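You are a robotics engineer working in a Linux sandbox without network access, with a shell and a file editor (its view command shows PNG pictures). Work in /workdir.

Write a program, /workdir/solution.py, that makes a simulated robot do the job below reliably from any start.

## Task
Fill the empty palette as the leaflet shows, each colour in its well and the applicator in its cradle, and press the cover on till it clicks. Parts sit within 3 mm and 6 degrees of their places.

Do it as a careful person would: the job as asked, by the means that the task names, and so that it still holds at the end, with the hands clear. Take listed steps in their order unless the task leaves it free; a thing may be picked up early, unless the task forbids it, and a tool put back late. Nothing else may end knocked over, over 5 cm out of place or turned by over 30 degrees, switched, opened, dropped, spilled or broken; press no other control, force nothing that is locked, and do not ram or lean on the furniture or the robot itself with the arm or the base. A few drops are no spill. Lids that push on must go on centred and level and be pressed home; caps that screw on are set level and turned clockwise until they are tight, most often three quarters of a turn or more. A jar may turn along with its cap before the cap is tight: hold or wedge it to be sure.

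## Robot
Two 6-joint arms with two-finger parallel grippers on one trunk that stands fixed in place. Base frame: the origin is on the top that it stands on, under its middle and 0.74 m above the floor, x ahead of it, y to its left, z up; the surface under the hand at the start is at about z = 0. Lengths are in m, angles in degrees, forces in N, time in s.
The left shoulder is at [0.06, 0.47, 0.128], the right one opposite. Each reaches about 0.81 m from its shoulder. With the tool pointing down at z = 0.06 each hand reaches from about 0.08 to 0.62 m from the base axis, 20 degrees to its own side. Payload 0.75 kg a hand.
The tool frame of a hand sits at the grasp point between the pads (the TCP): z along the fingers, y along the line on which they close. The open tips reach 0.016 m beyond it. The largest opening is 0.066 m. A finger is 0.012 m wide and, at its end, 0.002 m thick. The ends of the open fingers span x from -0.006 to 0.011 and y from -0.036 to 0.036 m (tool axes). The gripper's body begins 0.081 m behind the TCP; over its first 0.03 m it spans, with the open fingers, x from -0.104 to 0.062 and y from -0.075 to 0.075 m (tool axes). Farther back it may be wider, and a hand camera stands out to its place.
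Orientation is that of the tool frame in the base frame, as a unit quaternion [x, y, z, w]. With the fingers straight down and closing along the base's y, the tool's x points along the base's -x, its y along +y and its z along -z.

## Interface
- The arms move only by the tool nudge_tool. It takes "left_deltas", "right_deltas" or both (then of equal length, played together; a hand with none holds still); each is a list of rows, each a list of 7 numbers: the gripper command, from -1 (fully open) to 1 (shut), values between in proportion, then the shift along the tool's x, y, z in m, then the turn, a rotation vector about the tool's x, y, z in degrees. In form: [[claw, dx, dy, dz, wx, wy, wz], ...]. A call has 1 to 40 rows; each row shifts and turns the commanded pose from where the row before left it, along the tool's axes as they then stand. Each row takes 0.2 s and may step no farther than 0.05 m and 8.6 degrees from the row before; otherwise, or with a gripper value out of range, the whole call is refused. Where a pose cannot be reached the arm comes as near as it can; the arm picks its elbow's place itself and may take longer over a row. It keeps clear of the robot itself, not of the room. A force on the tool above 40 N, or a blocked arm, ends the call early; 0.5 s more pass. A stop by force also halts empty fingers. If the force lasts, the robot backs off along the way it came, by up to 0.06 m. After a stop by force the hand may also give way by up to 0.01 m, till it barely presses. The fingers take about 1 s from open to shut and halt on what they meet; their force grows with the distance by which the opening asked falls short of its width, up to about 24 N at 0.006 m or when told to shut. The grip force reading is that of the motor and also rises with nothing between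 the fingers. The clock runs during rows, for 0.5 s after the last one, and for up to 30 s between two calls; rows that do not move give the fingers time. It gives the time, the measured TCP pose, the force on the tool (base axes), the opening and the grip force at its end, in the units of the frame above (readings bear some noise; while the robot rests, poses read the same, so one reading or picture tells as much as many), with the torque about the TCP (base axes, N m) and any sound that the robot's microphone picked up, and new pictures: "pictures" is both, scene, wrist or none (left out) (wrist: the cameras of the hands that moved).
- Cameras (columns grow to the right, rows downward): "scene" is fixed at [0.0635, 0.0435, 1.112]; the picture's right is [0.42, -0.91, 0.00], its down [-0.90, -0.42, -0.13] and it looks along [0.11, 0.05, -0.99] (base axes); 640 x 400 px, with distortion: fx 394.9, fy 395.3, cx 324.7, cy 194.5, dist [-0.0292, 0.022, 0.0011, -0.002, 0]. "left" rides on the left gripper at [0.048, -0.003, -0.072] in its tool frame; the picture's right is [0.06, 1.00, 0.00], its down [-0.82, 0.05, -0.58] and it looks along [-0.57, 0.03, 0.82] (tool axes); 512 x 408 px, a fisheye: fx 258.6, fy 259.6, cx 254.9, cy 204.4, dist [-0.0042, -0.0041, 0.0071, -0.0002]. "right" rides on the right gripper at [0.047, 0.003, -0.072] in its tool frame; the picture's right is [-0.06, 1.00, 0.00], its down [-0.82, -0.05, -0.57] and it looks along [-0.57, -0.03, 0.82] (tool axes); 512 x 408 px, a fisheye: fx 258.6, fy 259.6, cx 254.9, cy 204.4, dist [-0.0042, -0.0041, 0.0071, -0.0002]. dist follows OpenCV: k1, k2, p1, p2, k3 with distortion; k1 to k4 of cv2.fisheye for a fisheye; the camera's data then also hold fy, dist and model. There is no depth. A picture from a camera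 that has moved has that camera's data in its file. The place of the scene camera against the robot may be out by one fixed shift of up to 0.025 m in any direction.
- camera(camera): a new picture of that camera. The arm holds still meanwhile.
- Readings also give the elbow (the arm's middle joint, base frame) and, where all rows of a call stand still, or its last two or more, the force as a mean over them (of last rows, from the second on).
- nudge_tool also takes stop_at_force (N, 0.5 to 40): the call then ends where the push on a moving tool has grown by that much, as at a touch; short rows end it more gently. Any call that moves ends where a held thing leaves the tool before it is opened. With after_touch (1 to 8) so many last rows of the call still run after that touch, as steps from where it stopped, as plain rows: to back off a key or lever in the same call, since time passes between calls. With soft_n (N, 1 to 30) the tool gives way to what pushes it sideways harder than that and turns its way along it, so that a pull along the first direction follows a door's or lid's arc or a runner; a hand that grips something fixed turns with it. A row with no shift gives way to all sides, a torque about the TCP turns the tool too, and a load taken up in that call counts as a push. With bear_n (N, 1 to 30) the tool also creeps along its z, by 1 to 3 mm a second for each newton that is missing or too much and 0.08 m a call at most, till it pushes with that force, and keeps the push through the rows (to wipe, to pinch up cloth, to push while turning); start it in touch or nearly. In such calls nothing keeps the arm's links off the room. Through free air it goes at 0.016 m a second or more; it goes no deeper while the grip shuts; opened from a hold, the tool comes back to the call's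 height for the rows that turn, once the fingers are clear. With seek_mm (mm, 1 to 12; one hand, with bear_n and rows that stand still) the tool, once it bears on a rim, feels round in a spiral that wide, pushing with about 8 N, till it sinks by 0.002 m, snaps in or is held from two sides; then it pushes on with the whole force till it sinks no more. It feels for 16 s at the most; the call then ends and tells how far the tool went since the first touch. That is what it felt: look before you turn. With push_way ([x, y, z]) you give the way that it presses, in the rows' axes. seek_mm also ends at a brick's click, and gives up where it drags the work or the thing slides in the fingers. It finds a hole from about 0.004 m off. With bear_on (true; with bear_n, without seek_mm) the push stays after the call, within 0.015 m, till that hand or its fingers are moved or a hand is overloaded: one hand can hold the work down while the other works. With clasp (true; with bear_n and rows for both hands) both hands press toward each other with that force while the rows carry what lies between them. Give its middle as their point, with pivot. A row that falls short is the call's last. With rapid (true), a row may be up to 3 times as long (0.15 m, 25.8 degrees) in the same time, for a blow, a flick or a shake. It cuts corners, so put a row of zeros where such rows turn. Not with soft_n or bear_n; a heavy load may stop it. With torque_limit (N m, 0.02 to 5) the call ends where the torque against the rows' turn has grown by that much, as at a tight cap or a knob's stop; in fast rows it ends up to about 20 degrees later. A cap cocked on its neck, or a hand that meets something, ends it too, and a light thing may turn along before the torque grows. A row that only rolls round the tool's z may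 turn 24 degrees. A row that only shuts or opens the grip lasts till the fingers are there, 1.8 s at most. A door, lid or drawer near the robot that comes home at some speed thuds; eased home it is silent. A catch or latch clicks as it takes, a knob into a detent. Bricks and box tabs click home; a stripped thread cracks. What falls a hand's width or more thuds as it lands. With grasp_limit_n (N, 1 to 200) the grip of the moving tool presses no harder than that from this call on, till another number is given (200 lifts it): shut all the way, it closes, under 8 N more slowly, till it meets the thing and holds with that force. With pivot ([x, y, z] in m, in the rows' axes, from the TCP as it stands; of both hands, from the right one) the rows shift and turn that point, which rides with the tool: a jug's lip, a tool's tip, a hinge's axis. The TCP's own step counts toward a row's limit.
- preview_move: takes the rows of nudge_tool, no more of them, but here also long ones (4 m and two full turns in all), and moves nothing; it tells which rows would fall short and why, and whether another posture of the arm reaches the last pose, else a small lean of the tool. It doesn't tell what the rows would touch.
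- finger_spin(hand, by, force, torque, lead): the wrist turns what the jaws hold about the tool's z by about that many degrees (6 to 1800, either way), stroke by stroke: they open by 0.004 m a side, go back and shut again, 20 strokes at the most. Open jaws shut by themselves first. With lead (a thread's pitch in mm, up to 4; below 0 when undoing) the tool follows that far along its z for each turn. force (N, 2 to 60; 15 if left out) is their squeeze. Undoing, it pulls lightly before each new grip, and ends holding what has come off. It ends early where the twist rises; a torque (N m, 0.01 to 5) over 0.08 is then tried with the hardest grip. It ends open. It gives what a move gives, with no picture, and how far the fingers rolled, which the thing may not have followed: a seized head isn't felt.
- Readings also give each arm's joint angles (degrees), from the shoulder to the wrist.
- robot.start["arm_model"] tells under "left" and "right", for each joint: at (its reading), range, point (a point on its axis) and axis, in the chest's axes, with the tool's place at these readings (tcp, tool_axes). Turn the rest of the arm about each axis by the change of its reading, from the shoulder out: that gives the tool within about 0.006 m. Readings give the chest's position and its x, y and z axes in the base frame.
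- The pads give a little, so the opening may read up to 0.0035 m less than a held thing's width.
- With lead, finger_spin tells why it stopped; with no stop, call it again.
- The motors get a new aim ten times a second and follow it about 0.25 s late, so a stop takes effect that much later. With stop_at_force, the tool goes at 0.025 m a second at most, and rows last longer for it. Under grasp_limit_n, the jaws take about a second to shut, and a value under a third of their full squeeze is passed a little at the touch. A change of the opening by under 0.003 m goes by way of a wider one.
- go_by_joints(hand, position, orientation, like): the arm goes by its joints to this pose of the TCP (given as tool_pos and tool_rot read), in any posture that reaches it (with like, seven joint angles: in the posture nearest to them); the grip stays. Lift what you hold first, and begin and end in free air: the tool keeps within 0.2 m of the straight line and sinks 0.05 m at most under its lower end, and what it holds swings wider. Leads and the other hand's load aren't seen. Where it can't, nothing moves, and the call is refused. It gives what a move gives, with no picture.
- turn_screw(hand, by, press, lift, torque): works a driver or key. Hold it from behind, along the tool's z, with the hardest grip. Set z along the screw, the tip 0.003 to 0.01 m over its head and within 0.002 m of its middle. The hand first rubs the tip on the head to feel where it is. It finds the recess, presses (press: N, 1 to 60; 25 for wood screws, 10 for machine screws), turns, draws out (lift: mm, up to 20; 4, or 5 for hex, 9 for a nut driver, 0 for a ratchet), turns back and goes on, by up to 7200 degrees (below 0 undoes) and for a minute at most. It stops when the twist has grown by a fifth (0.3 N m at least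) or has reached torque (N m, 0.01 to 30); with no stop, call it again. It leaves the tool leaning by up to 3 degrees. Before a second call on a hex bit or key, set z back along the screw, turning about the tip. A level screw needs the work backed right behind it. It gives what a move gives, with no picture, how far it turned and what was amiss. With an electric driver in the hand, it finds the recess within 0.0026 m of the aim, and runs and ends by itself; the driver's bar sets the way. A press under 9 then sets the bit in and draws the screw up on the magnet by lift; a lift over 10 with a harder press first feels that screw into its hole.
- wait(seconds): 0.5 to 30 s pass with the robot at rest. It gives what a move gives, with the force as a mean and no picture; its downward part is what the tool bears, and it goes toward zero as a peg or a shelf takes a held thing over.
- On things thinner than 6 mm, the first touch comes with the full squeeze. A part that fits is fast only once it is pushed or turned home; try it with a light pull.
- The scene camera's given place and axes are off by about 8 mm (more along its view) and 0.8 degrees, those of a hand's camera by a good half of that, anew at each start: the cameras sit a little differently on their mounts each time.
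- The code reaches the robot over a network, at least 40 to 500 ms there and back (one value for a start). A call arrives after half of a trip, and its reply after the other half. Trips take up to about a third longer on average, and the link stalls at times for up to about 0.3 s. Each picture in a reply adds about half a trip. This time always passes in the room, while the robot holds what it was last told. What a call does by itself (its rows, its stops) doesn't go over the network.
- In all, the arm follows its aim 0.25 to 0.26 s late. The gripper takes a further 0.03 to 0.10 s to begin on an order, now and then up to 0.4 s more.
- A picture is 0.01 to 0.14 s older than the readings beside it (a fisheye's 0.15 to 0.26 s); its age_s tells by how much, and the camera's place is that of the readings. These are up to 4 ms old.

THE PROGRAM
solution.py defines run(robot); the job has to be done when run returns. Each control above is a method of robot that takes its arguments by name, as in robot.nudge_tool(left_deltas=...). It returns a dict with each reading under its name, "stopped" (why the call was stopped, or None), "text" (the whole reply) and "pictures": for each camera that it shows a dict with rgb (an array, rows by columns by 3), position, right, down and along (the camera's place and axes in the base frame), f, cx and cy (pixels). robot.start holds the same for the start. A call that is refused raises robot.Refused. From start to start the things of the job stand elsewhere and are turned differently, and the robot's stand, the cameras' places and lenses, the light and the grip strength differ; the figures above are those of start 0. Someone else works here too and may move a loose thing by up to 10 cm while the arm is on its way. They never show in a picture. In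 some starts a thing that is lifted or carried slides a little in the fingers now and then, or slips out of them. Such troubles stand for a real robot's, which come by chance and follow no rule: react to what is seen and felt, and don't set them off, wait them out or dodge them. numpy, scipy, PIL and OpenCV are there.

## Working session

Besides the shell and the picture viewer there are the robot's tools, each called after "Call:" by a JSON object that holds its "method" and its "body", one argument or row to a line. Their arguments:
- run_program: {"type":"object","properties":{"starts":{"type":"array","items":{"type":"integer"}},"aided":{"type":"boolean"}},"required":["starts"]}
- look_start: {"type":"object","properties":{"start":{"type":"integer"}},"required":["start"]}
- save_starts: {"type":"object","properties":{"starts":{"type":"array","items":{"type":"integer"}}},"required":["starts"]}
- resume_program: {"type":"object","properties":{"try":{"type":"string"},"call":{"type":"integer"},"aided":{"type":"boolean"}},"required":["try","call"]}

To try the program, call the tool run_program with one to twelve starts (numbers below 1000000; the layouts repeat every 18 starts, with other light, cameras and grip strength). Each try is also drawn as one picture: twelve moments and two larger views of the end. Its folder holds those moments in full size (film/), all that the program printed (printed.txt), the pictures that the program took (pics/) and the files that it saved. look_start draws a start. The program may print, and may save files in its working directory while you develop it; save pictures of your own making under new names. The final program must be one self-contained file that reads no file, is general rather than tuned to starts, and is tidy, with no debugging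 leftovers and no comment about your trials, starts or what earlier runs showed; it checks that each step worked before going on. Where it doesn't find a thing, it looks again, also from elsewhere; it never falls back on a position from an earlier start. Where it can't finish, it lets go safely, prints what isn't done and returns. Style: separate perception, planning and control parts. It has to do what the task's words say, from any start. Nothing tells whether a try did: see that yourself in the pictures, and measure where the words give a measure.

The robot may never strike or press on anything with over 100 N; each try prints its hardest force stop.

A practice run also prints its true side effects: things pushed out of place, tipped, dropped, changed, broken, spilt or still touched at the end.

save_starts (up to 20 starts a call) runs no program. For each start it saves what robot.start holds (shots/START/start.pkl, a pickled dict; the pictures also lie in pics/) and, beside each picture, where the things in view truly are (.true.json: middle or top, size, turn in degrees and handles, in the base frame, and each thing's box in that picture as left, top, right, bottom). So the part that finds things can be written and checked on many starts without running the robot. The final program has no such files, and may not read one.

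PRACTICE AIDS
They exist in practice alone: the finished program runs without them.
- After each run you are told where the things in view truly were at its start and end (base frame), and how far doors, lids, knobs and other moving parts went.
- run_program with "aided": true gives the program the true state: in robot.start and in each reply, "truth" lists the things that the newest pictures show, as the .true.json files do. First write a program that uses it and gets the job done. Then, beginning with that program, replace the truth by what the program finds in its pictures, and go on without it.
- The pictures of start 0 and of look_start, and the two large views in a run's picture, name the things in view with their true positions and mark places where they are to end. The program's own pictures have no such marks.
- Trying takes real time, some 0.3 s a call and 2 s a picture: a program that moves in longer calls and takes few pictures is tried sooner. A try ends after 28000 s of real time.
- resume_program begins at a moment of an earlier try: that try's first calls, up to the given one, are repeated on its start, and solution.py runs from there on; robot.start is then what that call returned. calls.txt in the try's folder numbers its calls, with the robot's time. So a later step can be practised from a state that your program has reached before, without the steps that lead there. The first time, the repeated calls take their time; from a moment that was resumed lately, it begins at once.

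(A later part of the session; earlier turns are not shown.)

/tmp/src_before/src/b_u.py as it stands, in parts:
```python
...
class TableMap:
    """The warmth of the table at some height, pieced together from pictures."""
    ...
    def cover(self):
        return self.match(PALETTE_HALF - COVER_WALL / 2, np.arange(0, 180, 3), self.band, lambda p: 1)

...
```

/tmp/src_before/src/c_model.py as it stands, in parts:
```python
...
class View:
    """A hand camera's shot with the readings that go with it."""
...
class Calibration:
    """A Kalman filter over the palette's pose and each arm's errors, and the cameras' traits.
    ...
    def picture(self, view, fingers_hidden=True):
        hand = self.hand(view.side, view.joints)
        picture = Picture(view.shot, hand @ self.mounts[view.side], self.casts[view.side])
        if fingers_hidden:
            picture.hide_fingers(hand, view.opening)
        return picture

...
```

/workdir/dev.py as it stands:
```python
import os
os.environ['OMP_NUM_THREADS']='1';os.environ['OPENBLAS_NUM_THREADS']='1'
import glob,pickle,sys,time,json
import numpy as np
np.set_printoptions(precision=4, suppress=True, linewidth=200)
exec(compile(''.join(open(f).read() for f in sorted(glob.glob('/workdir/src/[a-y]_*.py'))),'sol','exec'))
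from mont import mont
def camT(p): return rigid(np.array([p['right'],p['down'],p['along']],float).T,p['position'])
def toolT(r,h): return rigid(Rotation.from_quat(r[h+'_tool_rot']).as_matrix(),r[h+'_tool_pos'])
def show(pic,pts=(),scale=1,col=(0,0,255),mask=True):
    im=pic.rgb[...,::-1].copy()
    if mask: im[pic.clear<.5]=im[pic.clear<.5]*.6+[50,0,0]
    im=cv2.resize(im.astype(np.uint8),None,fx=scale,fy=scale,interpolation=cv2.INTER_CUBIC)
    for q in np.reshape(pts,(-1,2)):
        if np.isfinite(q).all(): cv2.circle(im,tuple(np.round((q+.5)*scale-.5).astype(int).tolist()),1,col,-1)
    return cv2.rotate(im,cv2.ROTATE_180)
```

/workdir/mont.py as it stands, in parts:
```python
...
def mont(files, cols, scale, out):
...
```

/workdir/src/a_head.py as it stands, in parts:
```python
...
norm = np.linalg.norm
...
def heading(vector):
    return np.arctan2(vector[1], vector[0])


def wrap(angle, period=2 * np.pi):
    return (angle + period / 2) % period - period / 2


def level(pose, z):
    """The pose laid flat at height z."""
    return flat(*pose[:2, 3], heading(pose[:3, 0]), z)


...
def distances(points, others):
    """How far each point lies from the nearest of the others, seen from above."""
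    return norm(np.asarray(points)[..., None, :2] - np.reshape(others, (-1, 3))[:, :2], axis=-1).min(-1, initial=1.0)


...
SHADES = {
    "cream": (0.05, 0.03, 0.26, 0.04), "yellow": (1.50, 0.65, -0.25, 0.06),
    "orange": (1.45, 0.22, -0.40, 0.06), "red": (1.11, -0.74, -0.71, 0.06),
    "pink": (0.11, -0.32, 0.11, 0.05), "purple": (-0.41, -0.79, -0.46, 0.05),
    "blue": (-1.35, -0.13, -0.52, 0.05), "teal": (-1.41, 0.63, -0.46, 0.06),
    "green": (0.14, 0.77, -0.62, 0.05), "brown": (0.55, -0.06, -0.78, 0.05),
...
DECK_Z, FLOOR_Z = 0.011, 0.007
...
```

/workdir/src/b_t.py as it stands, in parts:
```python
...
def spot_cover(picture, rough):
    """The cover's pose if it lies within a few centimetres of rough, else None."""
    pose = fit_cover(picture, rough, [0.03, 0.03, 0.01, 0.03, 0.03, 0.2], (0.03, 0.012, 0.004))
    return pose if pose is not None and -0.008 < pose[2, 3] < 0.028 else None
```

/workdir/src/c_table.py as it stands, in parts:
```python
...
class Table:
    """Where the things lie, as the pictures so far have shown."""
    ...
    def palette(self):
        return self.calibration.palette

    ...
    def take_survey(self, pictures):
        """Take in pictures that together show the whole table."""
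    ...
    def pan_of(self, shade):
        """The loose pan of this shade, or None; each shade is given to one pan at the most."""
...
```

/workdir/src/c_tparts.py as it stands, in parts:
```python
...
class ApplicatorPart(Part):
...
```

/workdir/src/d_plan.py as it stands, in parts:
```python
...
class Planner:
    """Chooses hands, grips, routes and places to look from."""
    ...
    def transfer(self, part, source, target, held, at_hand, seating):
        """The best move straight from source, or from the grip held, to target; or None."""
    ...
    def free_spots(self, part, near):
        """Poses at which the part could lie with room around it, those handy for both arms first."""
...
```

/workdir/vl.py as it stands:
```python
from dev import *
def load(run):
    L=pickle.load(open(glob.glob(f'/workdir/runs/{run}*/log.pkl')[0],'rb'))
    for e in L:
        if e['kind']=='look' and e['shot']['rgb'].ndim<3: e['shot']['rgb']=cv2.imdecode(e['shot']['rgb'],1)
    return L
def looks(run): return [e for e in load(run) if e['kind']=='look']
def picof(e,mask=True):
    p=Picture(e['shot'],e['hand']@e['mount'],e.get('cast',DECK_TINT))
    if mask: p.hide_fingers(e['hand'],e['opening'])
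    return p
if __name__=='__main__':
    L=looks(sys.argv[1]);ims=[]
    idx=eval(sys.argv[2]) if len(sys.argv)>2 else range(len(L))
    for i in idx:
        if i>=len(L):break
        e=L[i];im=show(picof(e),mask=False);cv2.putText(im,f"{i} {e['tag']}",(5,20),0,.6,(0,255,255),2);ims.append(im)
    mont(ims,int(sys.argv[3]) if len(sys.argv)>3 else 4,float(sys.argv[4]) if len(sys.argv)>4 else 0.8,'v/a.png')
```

Call:
{"method": "run_program", "body": {
  "starts": [5,3,14,7],
  "aided": true
}}

```text
start 5: the program ran to its end; ended at 732 s after 290 calls; force stops 2, the hardest at 41 N; side effects: none; picture: runs/033_start5/film.png
truly, at the start (base frame, m): empty palette middle [0.221, -0.034, 0.009], turned 175.0 degrees; cream eyeshadow pan middle [0.143, 0.21, 0.007], turned 45.0 degrees; yellow eyeshadow pan middle [0.219, 0.343, 0.011], turned 65.0 degrees; orange eyeshadow pan middle [0.075, 0.208, 0.007], turned 93.0 degrees; red eyeshadow pan middle [0.254, 0.285, 0.011], turned 50.0 degrees; pink eyeshadow pan middle [0.523, 0.306, 0.007], turned -4.0 degrees; purple eyeshadow pan middle [0.116, 0.148, 0.007], turned -166.0 degrees; blue eyeshadow pan middle [0.366, -0.013, 0.007], turned -175.0 degrees; teal eyeshadow pan middle [0.212, 0.199, 0.011], turned -69.0 degrees; green eyeshadow pan middle [0.237, 0.411, 0.007], turned -171.0 degrees; brown eyeshadow pan middle [0.319, 0.172, 0.011], turned 80.0 degrees; grey eyeshadow pan middle [0.425, 0.011, 0.007], turned -134.0 degrees; black eyeshadow pan middle [0.304, 0.089, 0.007], turned -108.0 degrees; double-ended applicator middle [0.067, -0.206, 0.005], turned -66.0 degrees; clear palette cover middle [0.317, -0.284, 0.024], turned -89.0 degrees; white eyeshadow pan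 middle [0.267, 0.214, 0.011], turned 90.0 degrees
truly, at the end (base frame, m): empty palette middle [0.221, -0.03, 0.009], turned 175.0 degrees; cream eyeshadow pan middle [0.285, -0.089, 0.014], turned 147.0 degrees; yellow eyeshadow pan middle [0.239, -0.086, 0.014], turned 60.0 degrees; orange eyeshadow pan middle [0.193, -0.082, 0.014], turned -167.0 degrees; red eyeshadow pan middle [0.147, -0.077, 0.014], turned 119.0 degrees; pink eyeshadow pan middle [0.288, -0.047, 0.014], turned -9.0 degrees; purple eyeshadow pan middle [0.243, -0.043, 0.014], turned -82.0 degrees; blue eyeshadow pan middle [0.196, -0.039, 0.014], turned 135.0 degrees; teal eyeshadow pan middle [0.151, -0.034, 0.014], turned 44.0 degrees; green eyeshadow pan middle [0.293, -0.006, 0.014], turned -131.0 degrees; brown eyeshadow pan middle [0.246, -0.001, 0.014], turned 150.0 degrees; grey eyeshadow pan middle [0.201, 0.003, 0.014], turned 144.0 degrees; black eyeshadow pan middle [0.155, 0.008, 0.014], turned -143.0 degrees; double-ended applicator middle [0.141, -0.054, 0.017], turned 174.0 degrees; clear palette cover middle [0.317, -0.284, 0.024], turned -89.0 degrees; gold eyeshadow pan middle [0.326, 0.333, 0.011], turned 90.0 degrees
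                                                                                                                                                                                                                                                                                                                                                                                                                                                                                                                                                                                                                                                                                                                                                                                                                                                                                                                                                                                                                                                                                                                                                                                                                                                                                                                                                                                                                                                                                                                                                                                                                                      
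SETBACKS
  DROPPED the applicator [([0.142, -0.061, 0.019], 166.0, 7)]
  601s #84 the applicator is not in the fingers
  616s #86 the applicator is not in the fingers
  630s #88 the fingers do not get down to the applicator
  642s #90 the fingers do not get down to the applicator
  654s #92 the fingers do not get down to the applicator
  654s #92 the right arm was stopped: stopped in row 1 (right hand): the force on the tool passed its limit at 40 N (the 
  667s #94 the fingers do not get down to the applicator
  678s #96 the fingers do not get down to the applicator
  690s #98 the fingers do not get down to the applicator
  701s #100 the right arm was stopped: stopped in row 2 (right hand): the force on the tool passed its limit at 41 N (the 
  714s #102 the fingers do not get down to the applicator
  726s #104 the fingers do not get down to the applicator
END t 731.7 cpu 54.947955148999995 looks 104 sends 287

start 3: the program ran to its end; ended at 1889 s after 605 calls; force stops 0; side effects: none; picture: runs/033_start3/film.png
truly, at the start (base frame, m): empty palette middle [0.345, -0.068, 0.009], turned -90.0 degrees; cream eyeshadow pan middle [0.267, 0.298, 0.011], turned 88.0 degrees; yellow eyeshadow pan middle [0.439, 0.23, 0.011], turned -68.0 degrees; orange eyeshadow pan middle [0.158, 0.247, 0.007], turned 131.0 degrees; red eyeshadow pan middle [0.35, 0.408, 0.007], turned -142.0 degrees; pink eyeshadow pan middle [0.158, 0.156, 0.007], turned -120.0 degrees; purple eyeshadow pan middle [0.225, -0.104, 0.007], turned 83.0 degrees; blue eyeshadow pan middle [0.204, -0.161, 0.007], turned -109.0 degrees; teal eyeshadow pan middle [0.396, 0.171, 0.011], turned 107.0 degrees; green eyeshadow pan middle [0.473, -0.069, 0.007], turned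 102.0 degrees; brown eyeshadow pan middle [0.28, 0.227, 0.011], turned 75.0 degrees; grey eyeshadow pan middle [0.174, 0.08, 0.007], turned -136.0 degrees; black eyeshadow pan middle [0.565, 0.157, 0.007], turned -79.0 degrees; double-ended applicator middle [0.181, -0.034, 0.005], turned -96.0 degrees; clear palette cover middle [0.333, -0.357, 0.024], turned -98.0 degrees; white eyeshadow pan middle [0.317, 0.163, 0.011], turned 90.0 degrees
truly, at the end (base frame, m): empty palette middle [0.356, -0.115, 0.009], turned -89.0 degrees; cream eyeshadow pan middle [0.408, -0.045, 0.014], turned -44.0 degrees; yellow eyeshadow pan middle [0.408, -0.091, 0.014], turned -159.0 degrees; orange eyeshadow pan middle [0.409, -0.137, 0.014], turned -171.0 degrees; red eyeshadow pan middle [0.409, -0.183, 0.014], turned 101.0 degrees; pink eyeshadow pan middle [0.366, -0.045, 0.014], turned 107.0 degrees; purple eyeshadow pan middle [0.367, -0.092, 0.014], turned 24.0 degrees; blue eyeshadow pan middle [0.367, -0.138, 0.014], turned -154.0 degrees; teal eyeshadow pan middle [0.368, -0.183, 0.014], turned 89.0 degrees; green eyeshadow pan middle [0.324, -0.047, 0.014], turned 13.0 degrees; brown eyeshadow pan middle [0.324, -0.093, 0.014], turned -164.0 degrees; grey eyeshadow pan middle [0.326, -0.138, 0.014], turned -120.0 degrees; black eyeshadow pan middle [0.327, -0.184, 0.014], turned 162.0 degrees; double-ended applicator middle [0.293, -0.116, 0.017], turned 91.0 degrees; clear palette cover middle [0.345, -0.104, 0.031], turned -89.0 degrees; palette cover tray middle [0.305, -0.353, 0.005], turned -98.0 degrees
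                                                                                                                                                                                                                                                                                                                                                                                                                                                                                                                                                                                                                                                                                                                                                                                                                                                                                                                                                                                                                                                                                                                                                                                                                                                                                                                                                                                                                                                                                                                                                                                                                          
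SETBACKS
  614s #78 the palette is not where it was
  DROPPED the applicator [([0.349, -0.152, 0.025], -108.0, 0)]
  821s #104 the applicator is not in the fingers
  DROPPED the applicator [([0.376, -0.178, 0.025], -146.0, 90)]
  884s #110 the applicator is not in the fingers
  DROPPED the applicator [([0.406, -0.065, 0.025], 81.0, 90)]
  945s #116 the applicator is not in the fingers
  DROPPED the cover [([0.345, -0.104, 0.031], -89.0, 5)]
  1004s #124 the cover is not in the fingers
  1070s #140 the cover is not found
  1147s #156 the cover is not found
  1226s #172 the cover is not found
  1308s #188 the cover is not found
  1390s #204 the cover is not found
  1468s #220 the cover is not found
  1546s #236 the cover is not found
  1628s #252 the cover is not found
  1708s #268 the cover is not found
  1791s #284 the cover is not found
  1872s #300 the cover is not found
END t 1889.4 cpu 310.564584956 looks 300 sends 601

start 14: the program ran to its end; ended at 1145 s after 398 calls; force stops 0; side effects: none; picture: runs/033_start14/film.png
truly, at the start (base frame, m): empty palette middle [0.37, -0.071, 0.009], turned -3.0 degrees; cream eyeshadow pan middle [0.254, 0.364, 0.007], turned 149.0 degrees; yellow eyeshadow pan middle [0.635, 0.264, 0.007], turned -42.0 degrees; orange eyeshadow pan middle [0.373, 0.148, 0.011], turned -152.0 degrees; red eyeshadow pan middle [0.151, 0.227, 0.007], turned -21.0 degrees; pink eyeshadow pan middle [0.074, 0.172, 0.007], turned -81.0 degrees; purple eyeshadow pan middle [0.264, 0.091, 0.011], turned 144.0 degrees; blue eyeshadow pan middle [0.313, 0.294, 0.011], turned -152.0 degrees; teal eyeshadow pan middle [0.174, 0.138, 0.007], turned -126.0 degrees; green eyeshadow pan middle [0.23, 0.024, 0.007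], turned -7.0 degrees; brown eyeshadow pan middle [0.163, 0.022, 0.007], turned 36.0 degrees; grey eyeshadow pan middle [0.532, 0.264, 0.007], turned 138.0 degrees; black eyeshadow pan middle [0.421, 0.366, 0.007], turned 70.0 degrees; double-ended applicator middle [0.161, -0.085, 0.005], turned -80.0 degrees; clear palette cover middle [0.346, -0.368, 0.024], turned -96.0 degrees; white eyeshadow pan middle [0.317, 0.164, 0.011], turned 90.0 degrees
truly, at the end (base frame, m): empty palette middle [0.369, -0.071, 0.009], turned -4.0 degrees; cream eyeshadow pan middle [0.303, -0.013, 0.014], turned -177.0 degrees; yellow eyeshadow pan middle [0.35, -0.017, 0.014], turned -104.0 degrees; orange eyeshadow pan middle [0.396, -0.019, 0.014], turned -22.0 degrees; red eyeshadow pan middle [0.442, -0.022, 0.014], turned -160.0 degrees; pink eyeshadow pan middle [0.301, -0.056, 0.014], turned 38.0 degrees; purple eyeshadow pan middle [0.348, -0.059, 0.014], turned 139.0 degrees; blue eyeshadow pan middle [0.392, -0.062, 0.014], turned -141.0 degrees; teal eyeshadow pan middle [0.439, -0.065, 0.014], turned -160.0 degrees; green eyeshadow pan middle [0.298, -0.097, 0.014], turned -56.0 degrees; brown eyeshadow pan middle [0.344, -0.1, 0.014], turned 78.0 degrees; grey eyeshadow pan middle [0.391, -0.103, 0.014], turned 89.0 degrees; black eyeshadow pan middle [0.436, -0.106, 0.014], turned -24.0 degrees; double-ended applicator middle [0.364, -0.135, 0.017], turned -4.0 degrees; clear palette cover middle [0.369, -0.071, 0.025], turned -4.0 degrees; palette cover tray middle [0.318, -0.365, 0.005], turned -96.0 degrees
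                                                                                                                                                                                                                                                                                                                                                                                                                                                                                                                                                                                                                                                                                                                                                                                                                                                                                                                                                                                                                                                                                                                                                                                                                                                                                                                                                                                                                                                                                                                                                                                                                                                                                                                                                                   
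SETBACKS
  106s #18 the cream pan is not where it was
  113s #19 the cream pan is not where it was
  DROPPED the applicator [([0.3, -0.035, 0.017], 177.0, 90)]
  724s #92 the applicator is not in the fingers
  DROPPED the applicator [([0.382, -0.052, 0.025], -111.0, 90)]
  778s #98 the applicator is not in the fingers
  DROPPED the applicator [([0.314, -0.032, 0.022], 14.0, 7)]
  813s #101 the applicator is not in the fingers
  823s #102 the applicator is not where it was
  DROPPED the cover [([0.395, -0.069, 0.034], 3.0, 6)]
  898s #111 the cover is not in the fingers
  968s #127 the cover is not found
  DROPPED the cover [([0.358, -0.099, 0.033], -10.0, 7)]
  1007s #130 the cover is not in the fingers
  1088s #149 the cover is not found
END t 1144.6 cpu 108.352492243 looks 153 sends 395

start 7: the program ran to its end; ended at 1356 s after 483 calls; force stops 0; side effects: none; picture: runs/033_start7/film.png
truly, at the start (base frame, m): empty palette middle [0.345, -0.068, 0.009], turned -90.0 degrees; cream eyeshadow pan middle [0.206, 0.364, 0.007], turned 112.0 degrees; yellow eyeshadow pan middle [0.261, 0.418, 0.007], turned 18.0 degrees; orange eyeshadow pan middle [0.351, 0.339, 0.007], turned -113.0 degrees; red eyeshadow pan middle [0.04, 0.149, 0.007], turned -48.0 degrees; pink eyeshadow pan middle [0.168, 0.156, 0.007], turned 69.0 degrees; purple eyeshadow pan middle [0.443, 0.173, 0.011], turned 115.0 degrees; blue eyeshadow pan middle [0.388, 0.396, 0.007], turned 83.0 degrees; teal eyeshadow pan middle [0.381, 0.09, 0.011], turned -136.0 degrees; green eyeshadow pan middle [0.099, 0.209, 0.007], turned -111.0 degrees; brown eyeshadow pan middle [0.613, 0.189, 0.007], turned -121.0 degrees; grey eyeshadow pan middle [0.615, 0.259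, 0.007], turned -48.0 degrees; black eyeshadow pan middle [0.241, 0.174, 0.011], turned -16.0 degrees; double-ended applicator middle [0.138, -0.16, 0.005], turned -54.0 degrees; clear palette cover middle [0.366, -0.365, 0.024], turned -83.0 degrees; gold eyeshadow pan middle [0.376, 0.283, 0.011], turned 90.0 degrees
truly, at the end (base frame, m): empty palette middle [0.344, -0.069, 0.009], turned -90.0 degrees; cream eyeshadow pan middle [0.398, -0.001, 0.014], turned -140.0 degrees; yellow eyeshadow pan middle [0.398, -0.047, 0.014], turned 120.0 degrees; orange eyeshadow pan middle [0.397, -0.093, 0.014], turned 101.0 degrees; red eyeshadow pan middle [0.397, -0.138, 0.014], turned -4.0 degrees; pink eyeshadow pan middle [0.356, -0.001, 0.014], turned -20.0 degrees; purple eyeshadow pan middle [0.356, -0.046, 0.014], turned 86.0 degrees; blue eyeshadow pan middle [0.355, -0.092, 0.014], turned -126.0 degrees; teal eyeshadow pan middle [0.355, -0.138, 0.014], turned -44.0 degrees; green eyeshadow pan middle [0.314, 0.0, 0.014], turned -8.0 degrees; brown eyeshadow pan middle [0.324, -0.045, 0.019], turned 4.0 degrees; grey eyeshadow pan middle [0.325, -0.094, 0.019], turned -74.0 degrees; black eyeshadow pan middle [0.325, -0.133, 0.019], turned -44.0 degrees; double-ended applicator middle [0.28, -0.069, 0.017], turned 90.0 degrees; clear palette cover middle [0.344, -0.094, 0.031], turned -91.0 degrees; palette cover tray middle [0.338, -0.368, 0.005], turned -83.0 degrees
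                                                                                                                                                                                                                                                                                                                                                                                                                                                                                                                                                                                                                                                                                                                                                                                                                                                                                                                                                                                                                                                                                                                                                                                                                                                                                                                                                                                                   
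SETBACKS
  465s #65 the brown pan is not where it was
  DROPPED the applicator [([0.388, -0.138, 0.025], -50.0, 0)]
  644s #87 the applicator is not in the fingers
  DROPPED the applicator [([0.347, -0.118, 0.024], -66.0, 7)]
  694s #93 the applicator is not in the fingers
  DROPPED the applicator [([0.43, -0.089, 0.015], -36.0, 53)]
  718s #96 the applicator is not in the fingers
  722s #97 the applicator is not where it was
  DROPPED the cover [([0.326, -0.069, 0.034], -96.0, 5)]
  819s #110 the cover is not in the fingers
  882s #126 the cover is not found
  909s #128 the cover is not in the fingers
  909s #128 the right arm was stopped: stopped in row 1 (right hand): the held thing left the tool; the commanded pose is 
  971s #144 the cover is not found
  DROPPED the cover [([0.344, -0.094, 0.031], -91.0, 5)]
  1007s #147 the cover is not in the fingers
  1070s #162 the palette is not found
  1132s #177 the palette is not found
  1176s #189 the palette does not show
  1228s #201 the palette does not show
  1281s #213 the palette does not show
  1352s #228 the palette is not found
END t 1356.0 cpu 172.668473429 looks 228 sends 476
```

```bash
cd /workdir; grep -A32 "^DROPPED" runs/033_start5/printed.txt | cut -c1-190 | grep -v "^$" | head -30; echo; grep -A40 "^DROPPED the cover" runs/033_start7/printed.txt | cut -c1-200 | grep -v "^$\|    pal " | head -32; cat > q2.py <<'EOF'
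from vl import *
ims=[]
for run,idx in (('033_start5',(86,88,90,92)),('033_start3',(137,138,139,140)),('033_start7',(126,127,128,146))):
    L=looks(run)
    for i in idx:
        im=show(picof(L[i]),mask=False);cv2.putText(im,f"{run} {i} {L[i]['tag']}",(5,20),0,.6,(0,255,255),2);ims.append(im)
mont(ims,4,.9,'v/a.png')
EOF
python q2.py
```

```text
DROPPED the applicator [([0.142, -0.061, 0.019], 166.0, 7)]
Setback: the applicator is not in the fingers
[603s #84] the applicator at [149.7 -66.5  15.5] right t-10 d-4.0 b0 turn0 spin180 c17.9 
    tri dz -2.0 slopes 0.62 0.28
    grasp err [-0.4 -1.2 -2.3] crept [-0.8  0.   1.4] opening 0.0
Setback: the applicator is not in the fingers
[620s #86] the applicator at [143.5 -61.4  15.5] right t-10 d-4.0 b0 turn0 spin180 c20.5 
    tri dz 0.5 slopes 0.55 0.25
Setback: the fingers do not get down to the applicator
[632s #88] the applicator at [144.  -62.1  15.5] right t-10 d-4.0 b0 turn0 spin180 c24.8 
    tri dz 0.4 slopes 0.55 0.28
Setback: the fingers do not get down to the applicator
[644s #90] the applicator at [144.  -61.5  15.5] right t-10 d-4.0 b0 turn0 spin180 c28.1 
    tri dz 0.2 slopes 0.56 0.28
Setback: the fingers do not get down to the applicator
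Setback: the right arm was stopped: stopped in row 1 (right hand): the force on the tool passed its limit at 40 N (the readings are from after the stop); the commanded pose is now the measur
[657s #92] the applicator at [144.  -60.6  15.5] right t-20 d-4.0 b0 turn0 spin180 c34.3 
    tri dz 1.2 slopes 0.53 0.11
Setback: the fingers do not get down to the applicator
[669s #94] the applicator at [143.4 -60.   15.5] right t-10 d-4.0 b0 turn0 spin180 c41.5 
    tri dz 0.9 slopes 0.58 0.26
Setback: the fingers do not get down to the applicator
[681s #96] the applicator at [143.8 -59.9  15.5] right t-20 d-4.0 b0 turn0 spin180 c45.4 
    tri dz 0.3 slopes 0.55 0.08
Setback: the fingers do not get down to the applicator

DROPPED the cover [([0.326, -0.069, 0.034], -96.0, 5)]
Setback: the cover is not in the fingers
survey 882.3 pal [348.5 -67.9 -89.8] pans 3 [] trays 2 [True, True, True]
Setback: the cover is not found
[882s #126] the cover at [330.3 -68.8  15. ] right t0 d24.0 b0 turn330 spin180 c0.1 
    tri dz 0.6 slopes 0.61 0.27
    grasp err [-0.1 -0.4  0.2] crept [-0.3 -1.   0. ] opening 0.0212
Setback: the cover is not in the fingers
Setback: the right arm was stopped: stopped in row 1 (right hand): the held thing left the tool; the commanded pose is now the measured one
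survey 971.1 pal [348.6 -67.2 -89.9] pans 3 [] trays 2 [True, True, True]
Setback: the cover is not found
[971s #144] the cover at [330.1 -70.9  13.7] right t0 d24.0 b0 turn15 spin180 c0.5 
    tri dz 0.1 slopes 0.61 0.25
    grasp err [ 0.5 -0.1 -0.6] crept [-0.7  0.2 -0.2] opening 0.0214
DROPPED the cover [([0.344, -0.094, 0.031], -91.0, 5)]
Setback: the cover is not in the fingers
Setback: the palette is not found
Setback: the palette is not found
Setback: the palette does not show
Setback: the palette does not show
Setback: the palette does not show
Setback: the palette is not found
Giving up (the palette is not found). Not done: the cover.
                                                                                                                                                                                                        
SETBACKS
  465s #65 the brown pan is not where it was
  DROPPED the applicator [([0.388, -0.138, 0.025], -50.0, 0)]
  644s #87 the applicator is not in the fingers
  DROPPED the applicator [([0.347, -0.118, 0.024], -66.0, 7)]
  694s #93 the applicator is not in the fingers
  DROPPED the applicator [([0.43, -0.089, 0.015], -36.0, 53)]
  718s #96 the applicator is not in the fingers
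```

View /workdir/v/a.png

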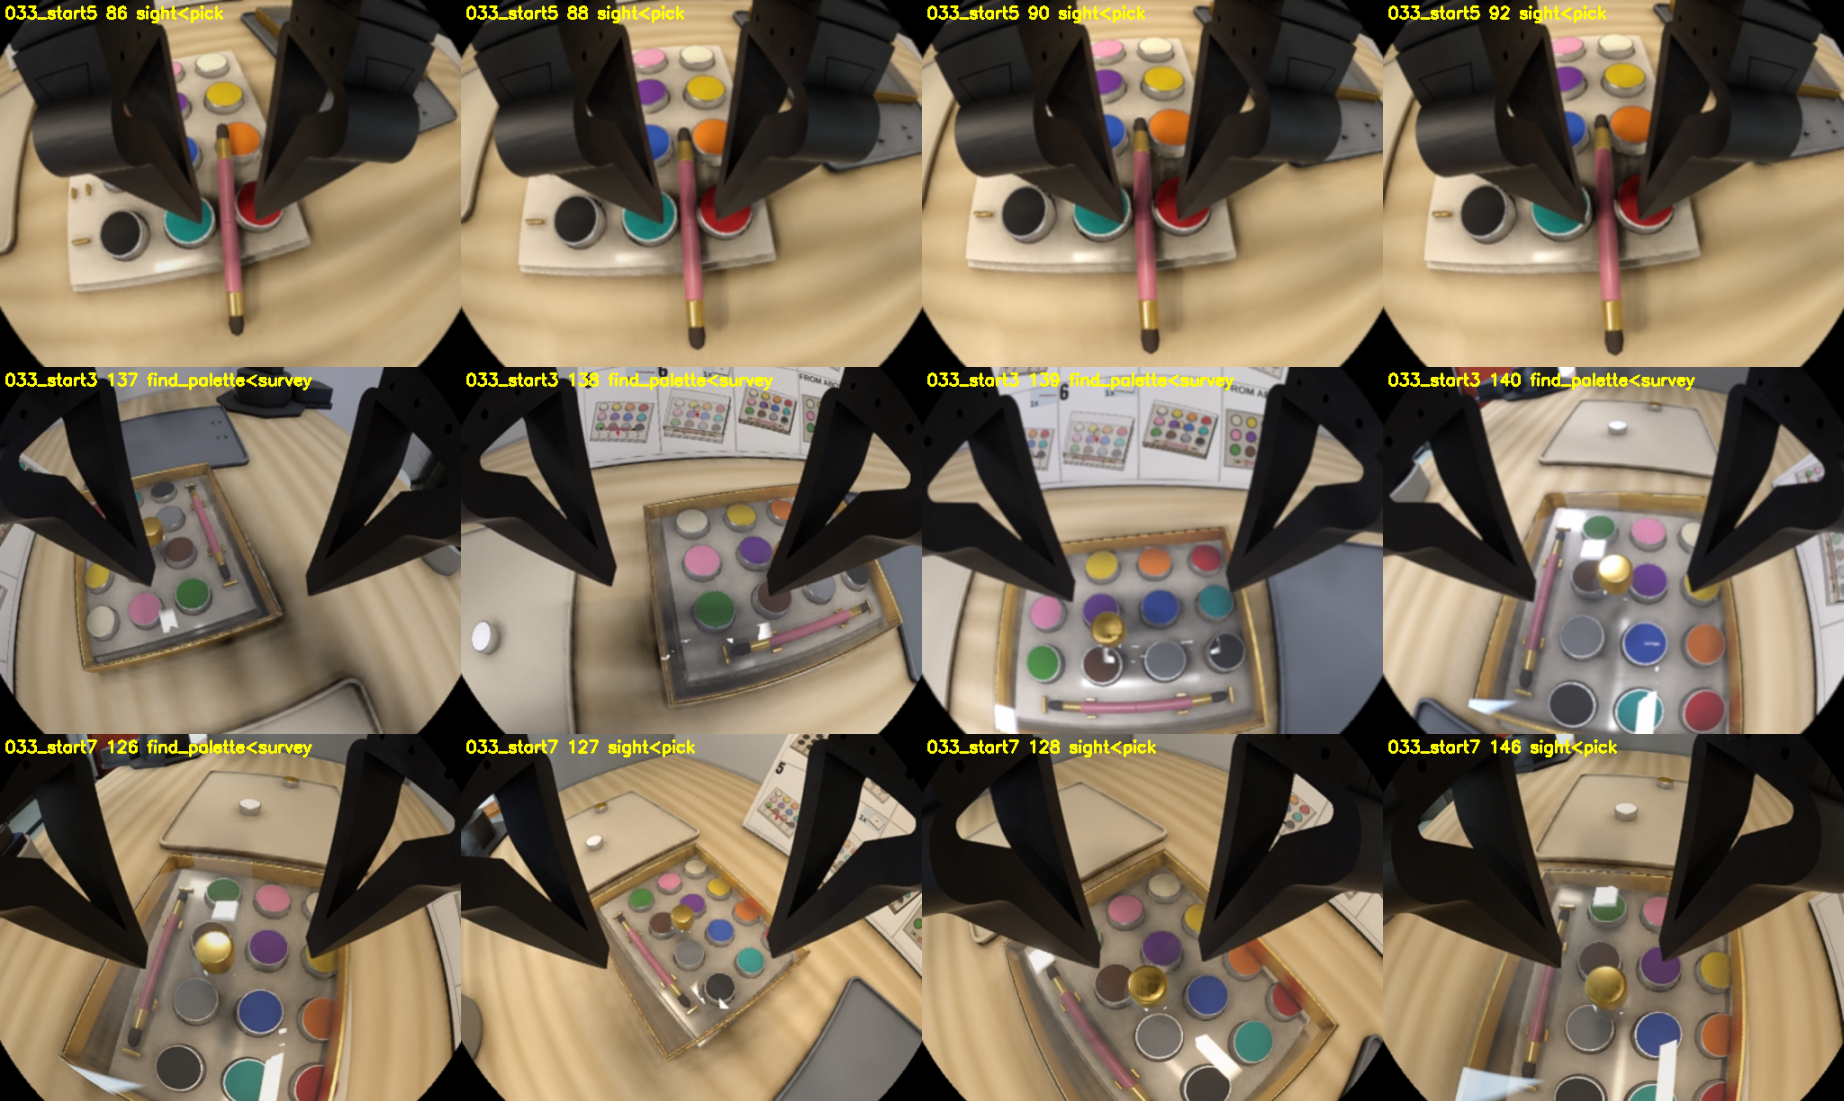

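```bash
cd /workdir; cat > q2.py <<'EOF'
from vl import *
A=load('033_start7');last={};n=0
for e in A:
    if e['kind']=='look': n=e['n']
    if e['kind']=='send' and n>=107:
        for t in e['reply'].get('truth') or []:
            if any(k in t['name'] for k in('brown','black','clear','empty')):
                c=np.array(t['centre'])
                if norm(last.get(t['name'],c*0)-c)>.002: print(n,e['reply']['t'],e['tag'],t['name'],c,t['yaw'],t['tilt'],'hand',e['hand'][:3,3])
                last[t['name']]=c
        if 126<=n<=128 or 145<=n<=147: print('   ',n,e['reply']['t'],e['tag'],e['hand'][:3,3],e['reply']['right_opening'],e['reply']['right_wrist_force'],e['reply']['stopped'] and e['reply']['stopped'][:70])
def setup(run,i):
    A=load(run);L=[e for e in A if e['kind']=='look'];e=L[i]
    cal=Calibration(A[0]['start']);cal.state=e['state']
    for x in L: cal.mounts[x['side']]=x['mount'];cal.casts[x['side']]=x['cast']
    t=Table(cal);t.take_survey([cal.picture(View(x['side'],x['shot'],x['q'],x['opening'])) for x in L[:16]]);t.pans=[];t.contents=list(SHADES)[:12]
    return L,cal,t
L,cal,t=setup('033_start5',88)
part=ApplicatorPart(t);t.applicator=None;p=part.spot(picof(L[88]));pl=Planner(t);print(p)
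print(pl.transfer(part,p,t.palette@part.place,None,'right',True))
for spot in pl.free_spots(part,p[:3,3])[:12]:
    a=pl.transfer(part,p,spot,None,'right',False);b=pl.transfer(part,spot,t.palette@part.place,None,None,True);print(spot[:3,3],a and (round(a.cost,1),a.grip),b and round(b.cost,1))
EOF
python q2.py | cut -c1-220
```

```text
107 800.8 view<view<sight empty palette [ 0.345 -0.068  0.009] -90.0 0 hand [ 0.2819 -0.3987  0.1489]
107 800.8 view<view<sight brown eyeshadow pan [ 0.315 -0.045  0.014] -170.0 0 hand [ 0.2819 -0.3987  0.1489]
107 800.8 view<view<sight black eyeshadow pan [ 0.314 -0.137  0.014] -106.0 0 hand [ 0.2819 -0.3987  0.1489]
107 800.8 view<view<sight clear palette cover [ 0.366 -0.365  0.024] -83.0 0 hand [ 0.2819 -0.3987  0.1489]
109 812.1 rise<pick<install clear palette cover [ 0.365 -0.365  0.044] -83.0 0 hand [ 0.3661 -0.3649  0.0616]
109 815.7 view<view<seat clear palette cover [ 0.331 -0.073  0.068] -98.0 2 hand [ 0.3305 -0.073   0.0868]
110 817.2 seat<install<<module> clear palette cover [ 0.326 -0.069  0.034] -96.0 5 hand [ 0.3306 -0.0719  0.0885]
    126 899.9 view<view<sight [ 0.2785 -0.1418  0.1614] 0.0661 [3.1, 2.6, 0.8] None
    127 902.6 view<view<sight [ 0.3285 -0.0689  0.103 ] 0.0401 [0.6, 0.7, 1.6] None
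    128 905.0 go<pick<install [ 0.3284 -0.0682  0.0555] 0.0401 [-0.2, 1.3, 1.3] None
    128 905.8 steady<close<close [ 0.3282 -0.0698  0.0556] 0.0401 [-1.4, -1.4, -0.5] None
    128 907.4 close<close<pick [ 0.3281 -0.0692  0.0556] 0.0212 [0.7, -0.9, -0.5] None
128 909.1 rise<pick<install clear palette cover [ 0.325 -0.072  0.032] -94.0 6 hand [ 0.3271 -0.0696  0.0738]
    128 909.1 rise<pick<install [ 0.3271 -0.0696  0.0738] 0.0 [0.7, -0.2, -2.1] None
    128 909.9 steady<open<recover [ 0.3269 -0.0698  0.0739] 0.0 [0.2, -1.0, -0.6] stopped in row 1 (right hand): the held thing left the tool; the comma
    128 912.5 view<view<survey [ 0.3326 -0.1005  0.2372] 0.0657 [0.9, 1.0, -0.5] None
    145 994.1 view<view<sight [ 0.3282 -0.0691  0.0975] 0.0394 [0.7, 0.6, 2.0] None
    146 996.5 go<pick<install [ 0.328  -0.0736  0.0532] 0.0399 [-1.2, -0.6, 1.7] None
    146 997.5 go<pick<install [ 0.3282 -0.0718  0.0539] 0.0396 [-1.7, -3.0, 0.1] None
    146 998.3 steady<close<close [ 0.328  -0.0721  0.0536] 0.0396 [-2.3, -2.7, -0.2] None
146 1000.0 close<close<pick empty palette [ 0.347 -0.068  0.009] -90.0 0 hand [ 0.3274 -0.0716  0.0536]
146 1000.0 close<close<pick clear palette cover [ 0.327 -0.071  0.032] -94.0 6 hand [ 0.3274 -0.0716  0.0536]
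    146 1000.0 close<close<pick [ 0.3274 -0.0716  0.0536] 0.0214 [-2.6, -0.4, 0.6] None
146 1001.6 rise<pick<install empty palette [ 0.345 -0.07   0.016] -90.0 5 hand [ 0.3263 -0.073   0.0666]
146 1001.6 rise<pick<install brown eyeshadow pan [ 0.315 -0.046  0.023] -170.0 5 hand [ 0.3263 -0.073   0.0666]
146 1001.6 rise<pick<install black eyeshadow pan [ 0.314 -0.138  0.023] -106.0 5 hand [ 0.3263 -0.073   0.0666]
146 1001.6 rise<pick<install clear palette cover [ 0.325 -0.073  0.045] -95.0 5 hand [ 0.3263 -0.073   0.0666]
    146 1001.6 rise<pick<install [ 0.3263 -0.073   0.0666] 0.0214 [1.7, 2.7, -5.8] None
146 1004.1 view<view<seat empty palette [ 0.344 -0.069  0.009] -91.0 0 hand [ 0.3444 -0.0922  0.0911]
146 1004.1 view<view<seat brown eyeshadow pan [ 0.324 -0.045  0.019] 4.0 180 hand [ 0.3444 -0.0922  0.0911]
146 1004.1 view<view<seat black eyeshadow pan [ 0.325 -0.133  0.019] -44.0 180 hand [ 0.3444 -0.0922  0.0911]
146 1004.1 view<view<seat clear palette cover [ 0.342 -0.092  0.07 ] -90.0 1 hand [ 0.3444 -0.0922  0.0911]
    146 1004.1 view<view<seat [ 0.3444 -0.0922  0.0911] 0.0214 [-2.6, -1.9, -1.7] None
147 1005.6 seat<install<<module> clear palette cover [ 0.344 -0.094  0.031] -91.0 5 hand [ 0.3445 -0.0922  0.0911]
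    147 1005.6 seat<install<<module> [ 0.3445 -0.0922  0.0911] 0.029 [-2.4, -1.7, 0.4] None
    147 1007.4 seat<install<<module> [ 0.3448 -0.0919  0.0915] 0.0 [-2.3, -2.1, -0.8] None
    147 1008.3 steady<open<recover [ 0.3446 -0.0922  0.0916] 0.0 [0.0, -0.5, -1.1] None
    147 1009.9 open<recover<<module> [ 0.3458 -0.0918  0.0915] 0.0399 [1.4, 1.9, -0.1] None
    147 1013.8 view<view<survey [ 0.3304 -0.0999  0.2394] 0.0659 [0.7, -0.5, -1.5] None
[[-0.9941 -0.1089  0.      0.1444]
 [ 0.1089 -0.9941  0.     -0.0621]
 [ 0.      0.      1.      0.0155]
 [ 0.      0.      0.      1.    ]]
Move(cost=np.float64(16.970798165347368), grip=Grip(side='right', tilt=-10, depth=-0.004, turn=np.float64(3.141592653589793), back=np.float64(0.0)), spin=np.float64(0.0), spot=None)
[0.28   0.22   0.0085] (np.float64(5.9), Grip(side='left', tilt=0, depth=-0.004, turn=np.float64(3.141592653589793), back=np.float64(0.02))) 1.6
[0.32   0.22   0.0085] (np.float64(5.9), Grip(side='left', tilt=0, depth=-0.004, turn=np.float64(3.141592653589793), back=np.float64(0.02))) 1.6
[0.28   0.26   0.0085] (np.float64(5.9), Grip(side='left', tilt=0, depth=-0.004, turn=np.float64(3.141592653589793), back=np.float64(0.02))) 1.6
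[0.32   0.26   0.0085] (np.float64(5.9), Grip(side='left', tilt=0, depth=-0.004, turn=np.float64(3.141592653589793), back=np.float64(0.02))) 1.6
```

```bash
cd /workdir; cat > q2.py <<'EOF'
from vl import *
f=lambda q:None if q is None else ((q[:3,3]*1e3).round().astype(int).tolist(),round(np.degrees(wrap(heading(q[:3,0]),np.pi))))
def setup(run,i,j=16):
    A=load(run);L=[e for e in A if e['kind']=='look'];e=L[i]
    cal=Calibration(A[0]['start']);cal.state=e['state']
    for x in L: cal.mounts[x['side']]=x['mount'];cal.casts[x['side']]=x['cast']
    t=Table(cal);P=[cal.picture(View(x['side'],x['shot'],x['q'],x['opening'])) for x in L[j-16:j]];t.take_survey(P)
    return L,cal,t,P
if __name__=='__main__':
    L,cal,t,P=setup('033_start5',88)
    for s in list(SHADES)[:12]:
        p=t.pan_of(s);t.pans=[q for q in t.pans if q is not p];t.contents[t.contents.index(None)]=s
    print('left over',[p.top for p in t.pans]);t.applicator=None;print(len(Planner(t).free_spots(ApplicatorPart(t),np.array([.144,-.06,.015]))))
    ims=[]
    for run,j in (('033_start3',141),('033_start3',157),('033_start7',127),('033_start14',128)):
        L,cal,t,P=setup(run,j,j);m=TableMap(P,.02);print(run,f(m.cover()),f(t.cover),'pal',f(t.palette),[f(spot_cover(p,level(t.palette,DECK_Z))) for p in P if distances(p.eye,t.palette[:3,3])<.2])
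        ims.append(cv2.cvtColor(np.clip(np.nan_to_num(m.warmth)*200+60,0,255).astype(np.uint8),cv2.COLOR_GRAY2BGR)[80:420,40:330])
    mont(ims,4,1.5,'v/a.png')
EOF
python q2.py | cut -c1-420
```

```text
left over [array([0.2685, 0.211 , 0.017 ]), array([0.328 , 0.3298, 0.017 ]), array([0.0757, 0.2065, 0.013 ])]
0
033_start3 None None pal ([357, -115, 0], -89) [([346, -107, 13], -89), ([347, -106, 12], -90), ([353, -105, 11], -90), ([349, -106, 9], -89), ([346, -107, 10], -89), ([371, -104, 3], -88), ([346, -105, 12], -89), ([346, -106, 12], -89)]
033_start3 None None pal ([358, -116, 0], -89) [([348, -108, 13], -89), ([349, -107, 12], -90), ([345, -108, 22], -89), ([347, -106, 12], -89), ([372, -104, 2], -88), ([347, -106, 12], -89), ([346, -106, 12], -89)]
033_start7 ([331, -69, 0], 84) ([330, -69, 15], 85) pal ([349, -68, 0], -90) [([330, -70, 15], 85), ([331, -72, 17], 84), ([331, -65, 17], 85), ([330, -69, 15], 84), ([330, -69, 15], 85), ([330, -69, 15], 85), ([331, -69, 15], 85)]
033_start14 ([388, -70, 0], 3) ([391, -70, 14], 3) pal ([366, -69, 0], -4) [([391, -69, 13], 3), ([391, -70, 15], 3), ([392, -72, 13], 3), ([391, -71, 14], 3), ([393, -70, 13], 3), ([387, -69, 14], 3), ([390, -70, 14], 3)]
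```

View /workdir/v/a.png

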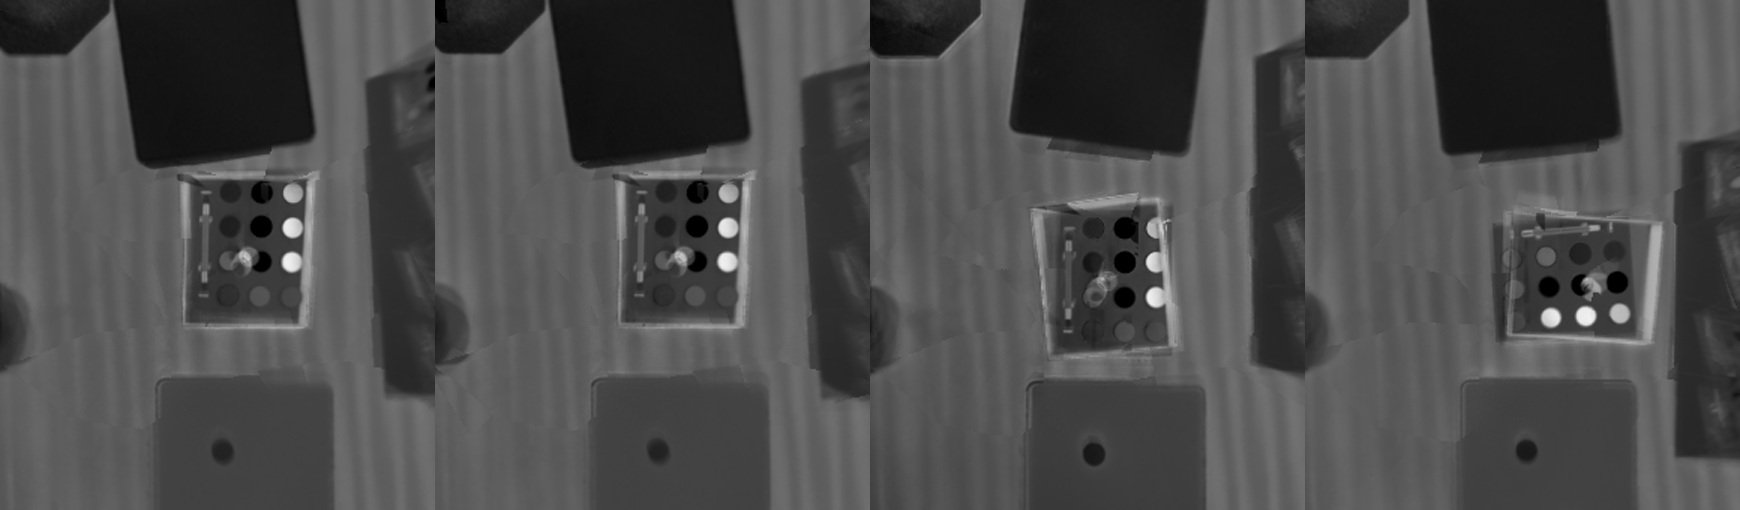

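```bash
cd /workdir; cat > q3.py <<'EOF'
from q2 import *
for run,j in (('033_start3',141),('033_start3',157),('033_start3',173),('033_start7',127),('033_start14',128),('031_start5',129),('031_start5',145),('031_start12',137),('033_start3',16),('033_start7',16),('033_start14',16),('031_start1',16)):
    L,cal,t,P=setup(run,j,j)
    fits=[spot_cover(p,level(t.palette,DECK_Z)) for p in P if distances(p.eye,t.palette[:3,3])<.2]
    print(run,j,[f(TableMap(P,z).cover()) for z in (.02,.03)],'pal',f(t.palette),sum(x is not None for x in fits),len(fits),[f(x) for x in fits if x is not None][:3],flush=True)
EOF
python q3.py | cut -c1-300
```

```text
033_start3 141 [None, None] pal ([357, -115, 0], -89) 8 8 [([346, -107, 13], -89), ([347, -106, 12], -90), ([353, -105, 11], -90)]
033_start3 157 [None, None] pal ([358, -116, 0], -89) 7 7 [([348, -108, 13], -89), ([349, -107, 12], -90), ([345, -108, 22], -89)]
033_start3 173 [None, None] pal ([358, -116, 0], -89) 6 6 [([348, -108, 13], -89), ([348, -106, 12], -90), ([347, -106, 11], -89)]
033_start7 127 [([331, -69, 0], 84), ([331, -67, 0], 84)] pal ([349, -68, 0], -90) 7 7 [([330, -70, 15], 85), ([331, -72, 17], 84), ([331, -65, 17], 85)]
033_start14 128 [([388, -70, 0], 3), None] pal ([366, -69, 0], -4) 7 7 [([391, -69, 13], 3), ([391, -70, 15], 3), ([392, -72, 13], 3)]
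031_start5 129 [([312, -286, 0], -90), ([309, -278, 0], -87)] pal ([222, -40, 0], -5) 6 8 [([219, -47, 14], -5), ([227, -30, 24], -6), ([221, -36, 12], -6)]
031_start5 145 [([312, -284, 0], -90), ([309, -278, 0], -87)] pal ([220, -39, 0], -5) 7 8 [([221, -40, 16], -5), ([219, -53, 26], -5), ([226, -31, 23], -6)]
031_start12 137 [([319, -261, 0], -39), ([317, -257, 0], -39)] pal ([387, -50, 0], -2) 1 7 [([385, -67, 13], -2)]
033_start3 16 [([331, -351, 0], 81), ([330, -343, 0], 81)] pal ([354, -114, 0], -89) 2 8 [([352, -113, 13], -89), ([352, -112, 13], 90)]
033_start7 16 [([366, -361, 0], -84), ([363, -352, 0], -84)] pal ([347, -69, 0], -90) 4 7 [([346, -69, 14], -90), ([344, -62, 19], 90), ([345, -82, 8], 88)]
033_start14 16 [([340, -364, 0], 84), ([339, -356, 0], 84)] pal ([368, -71, 0], -4) 3 7 [([367, -73, 14], -4), ([360, -82, 25], -4), ([372, -62, 23], -4)]
031_start1 16 [([358, -341, 0], -81), ([354, -332, 0], -81)] pal ([385, -50, 0], -2) 1 7 [([383, -47, 13], -2)]
```

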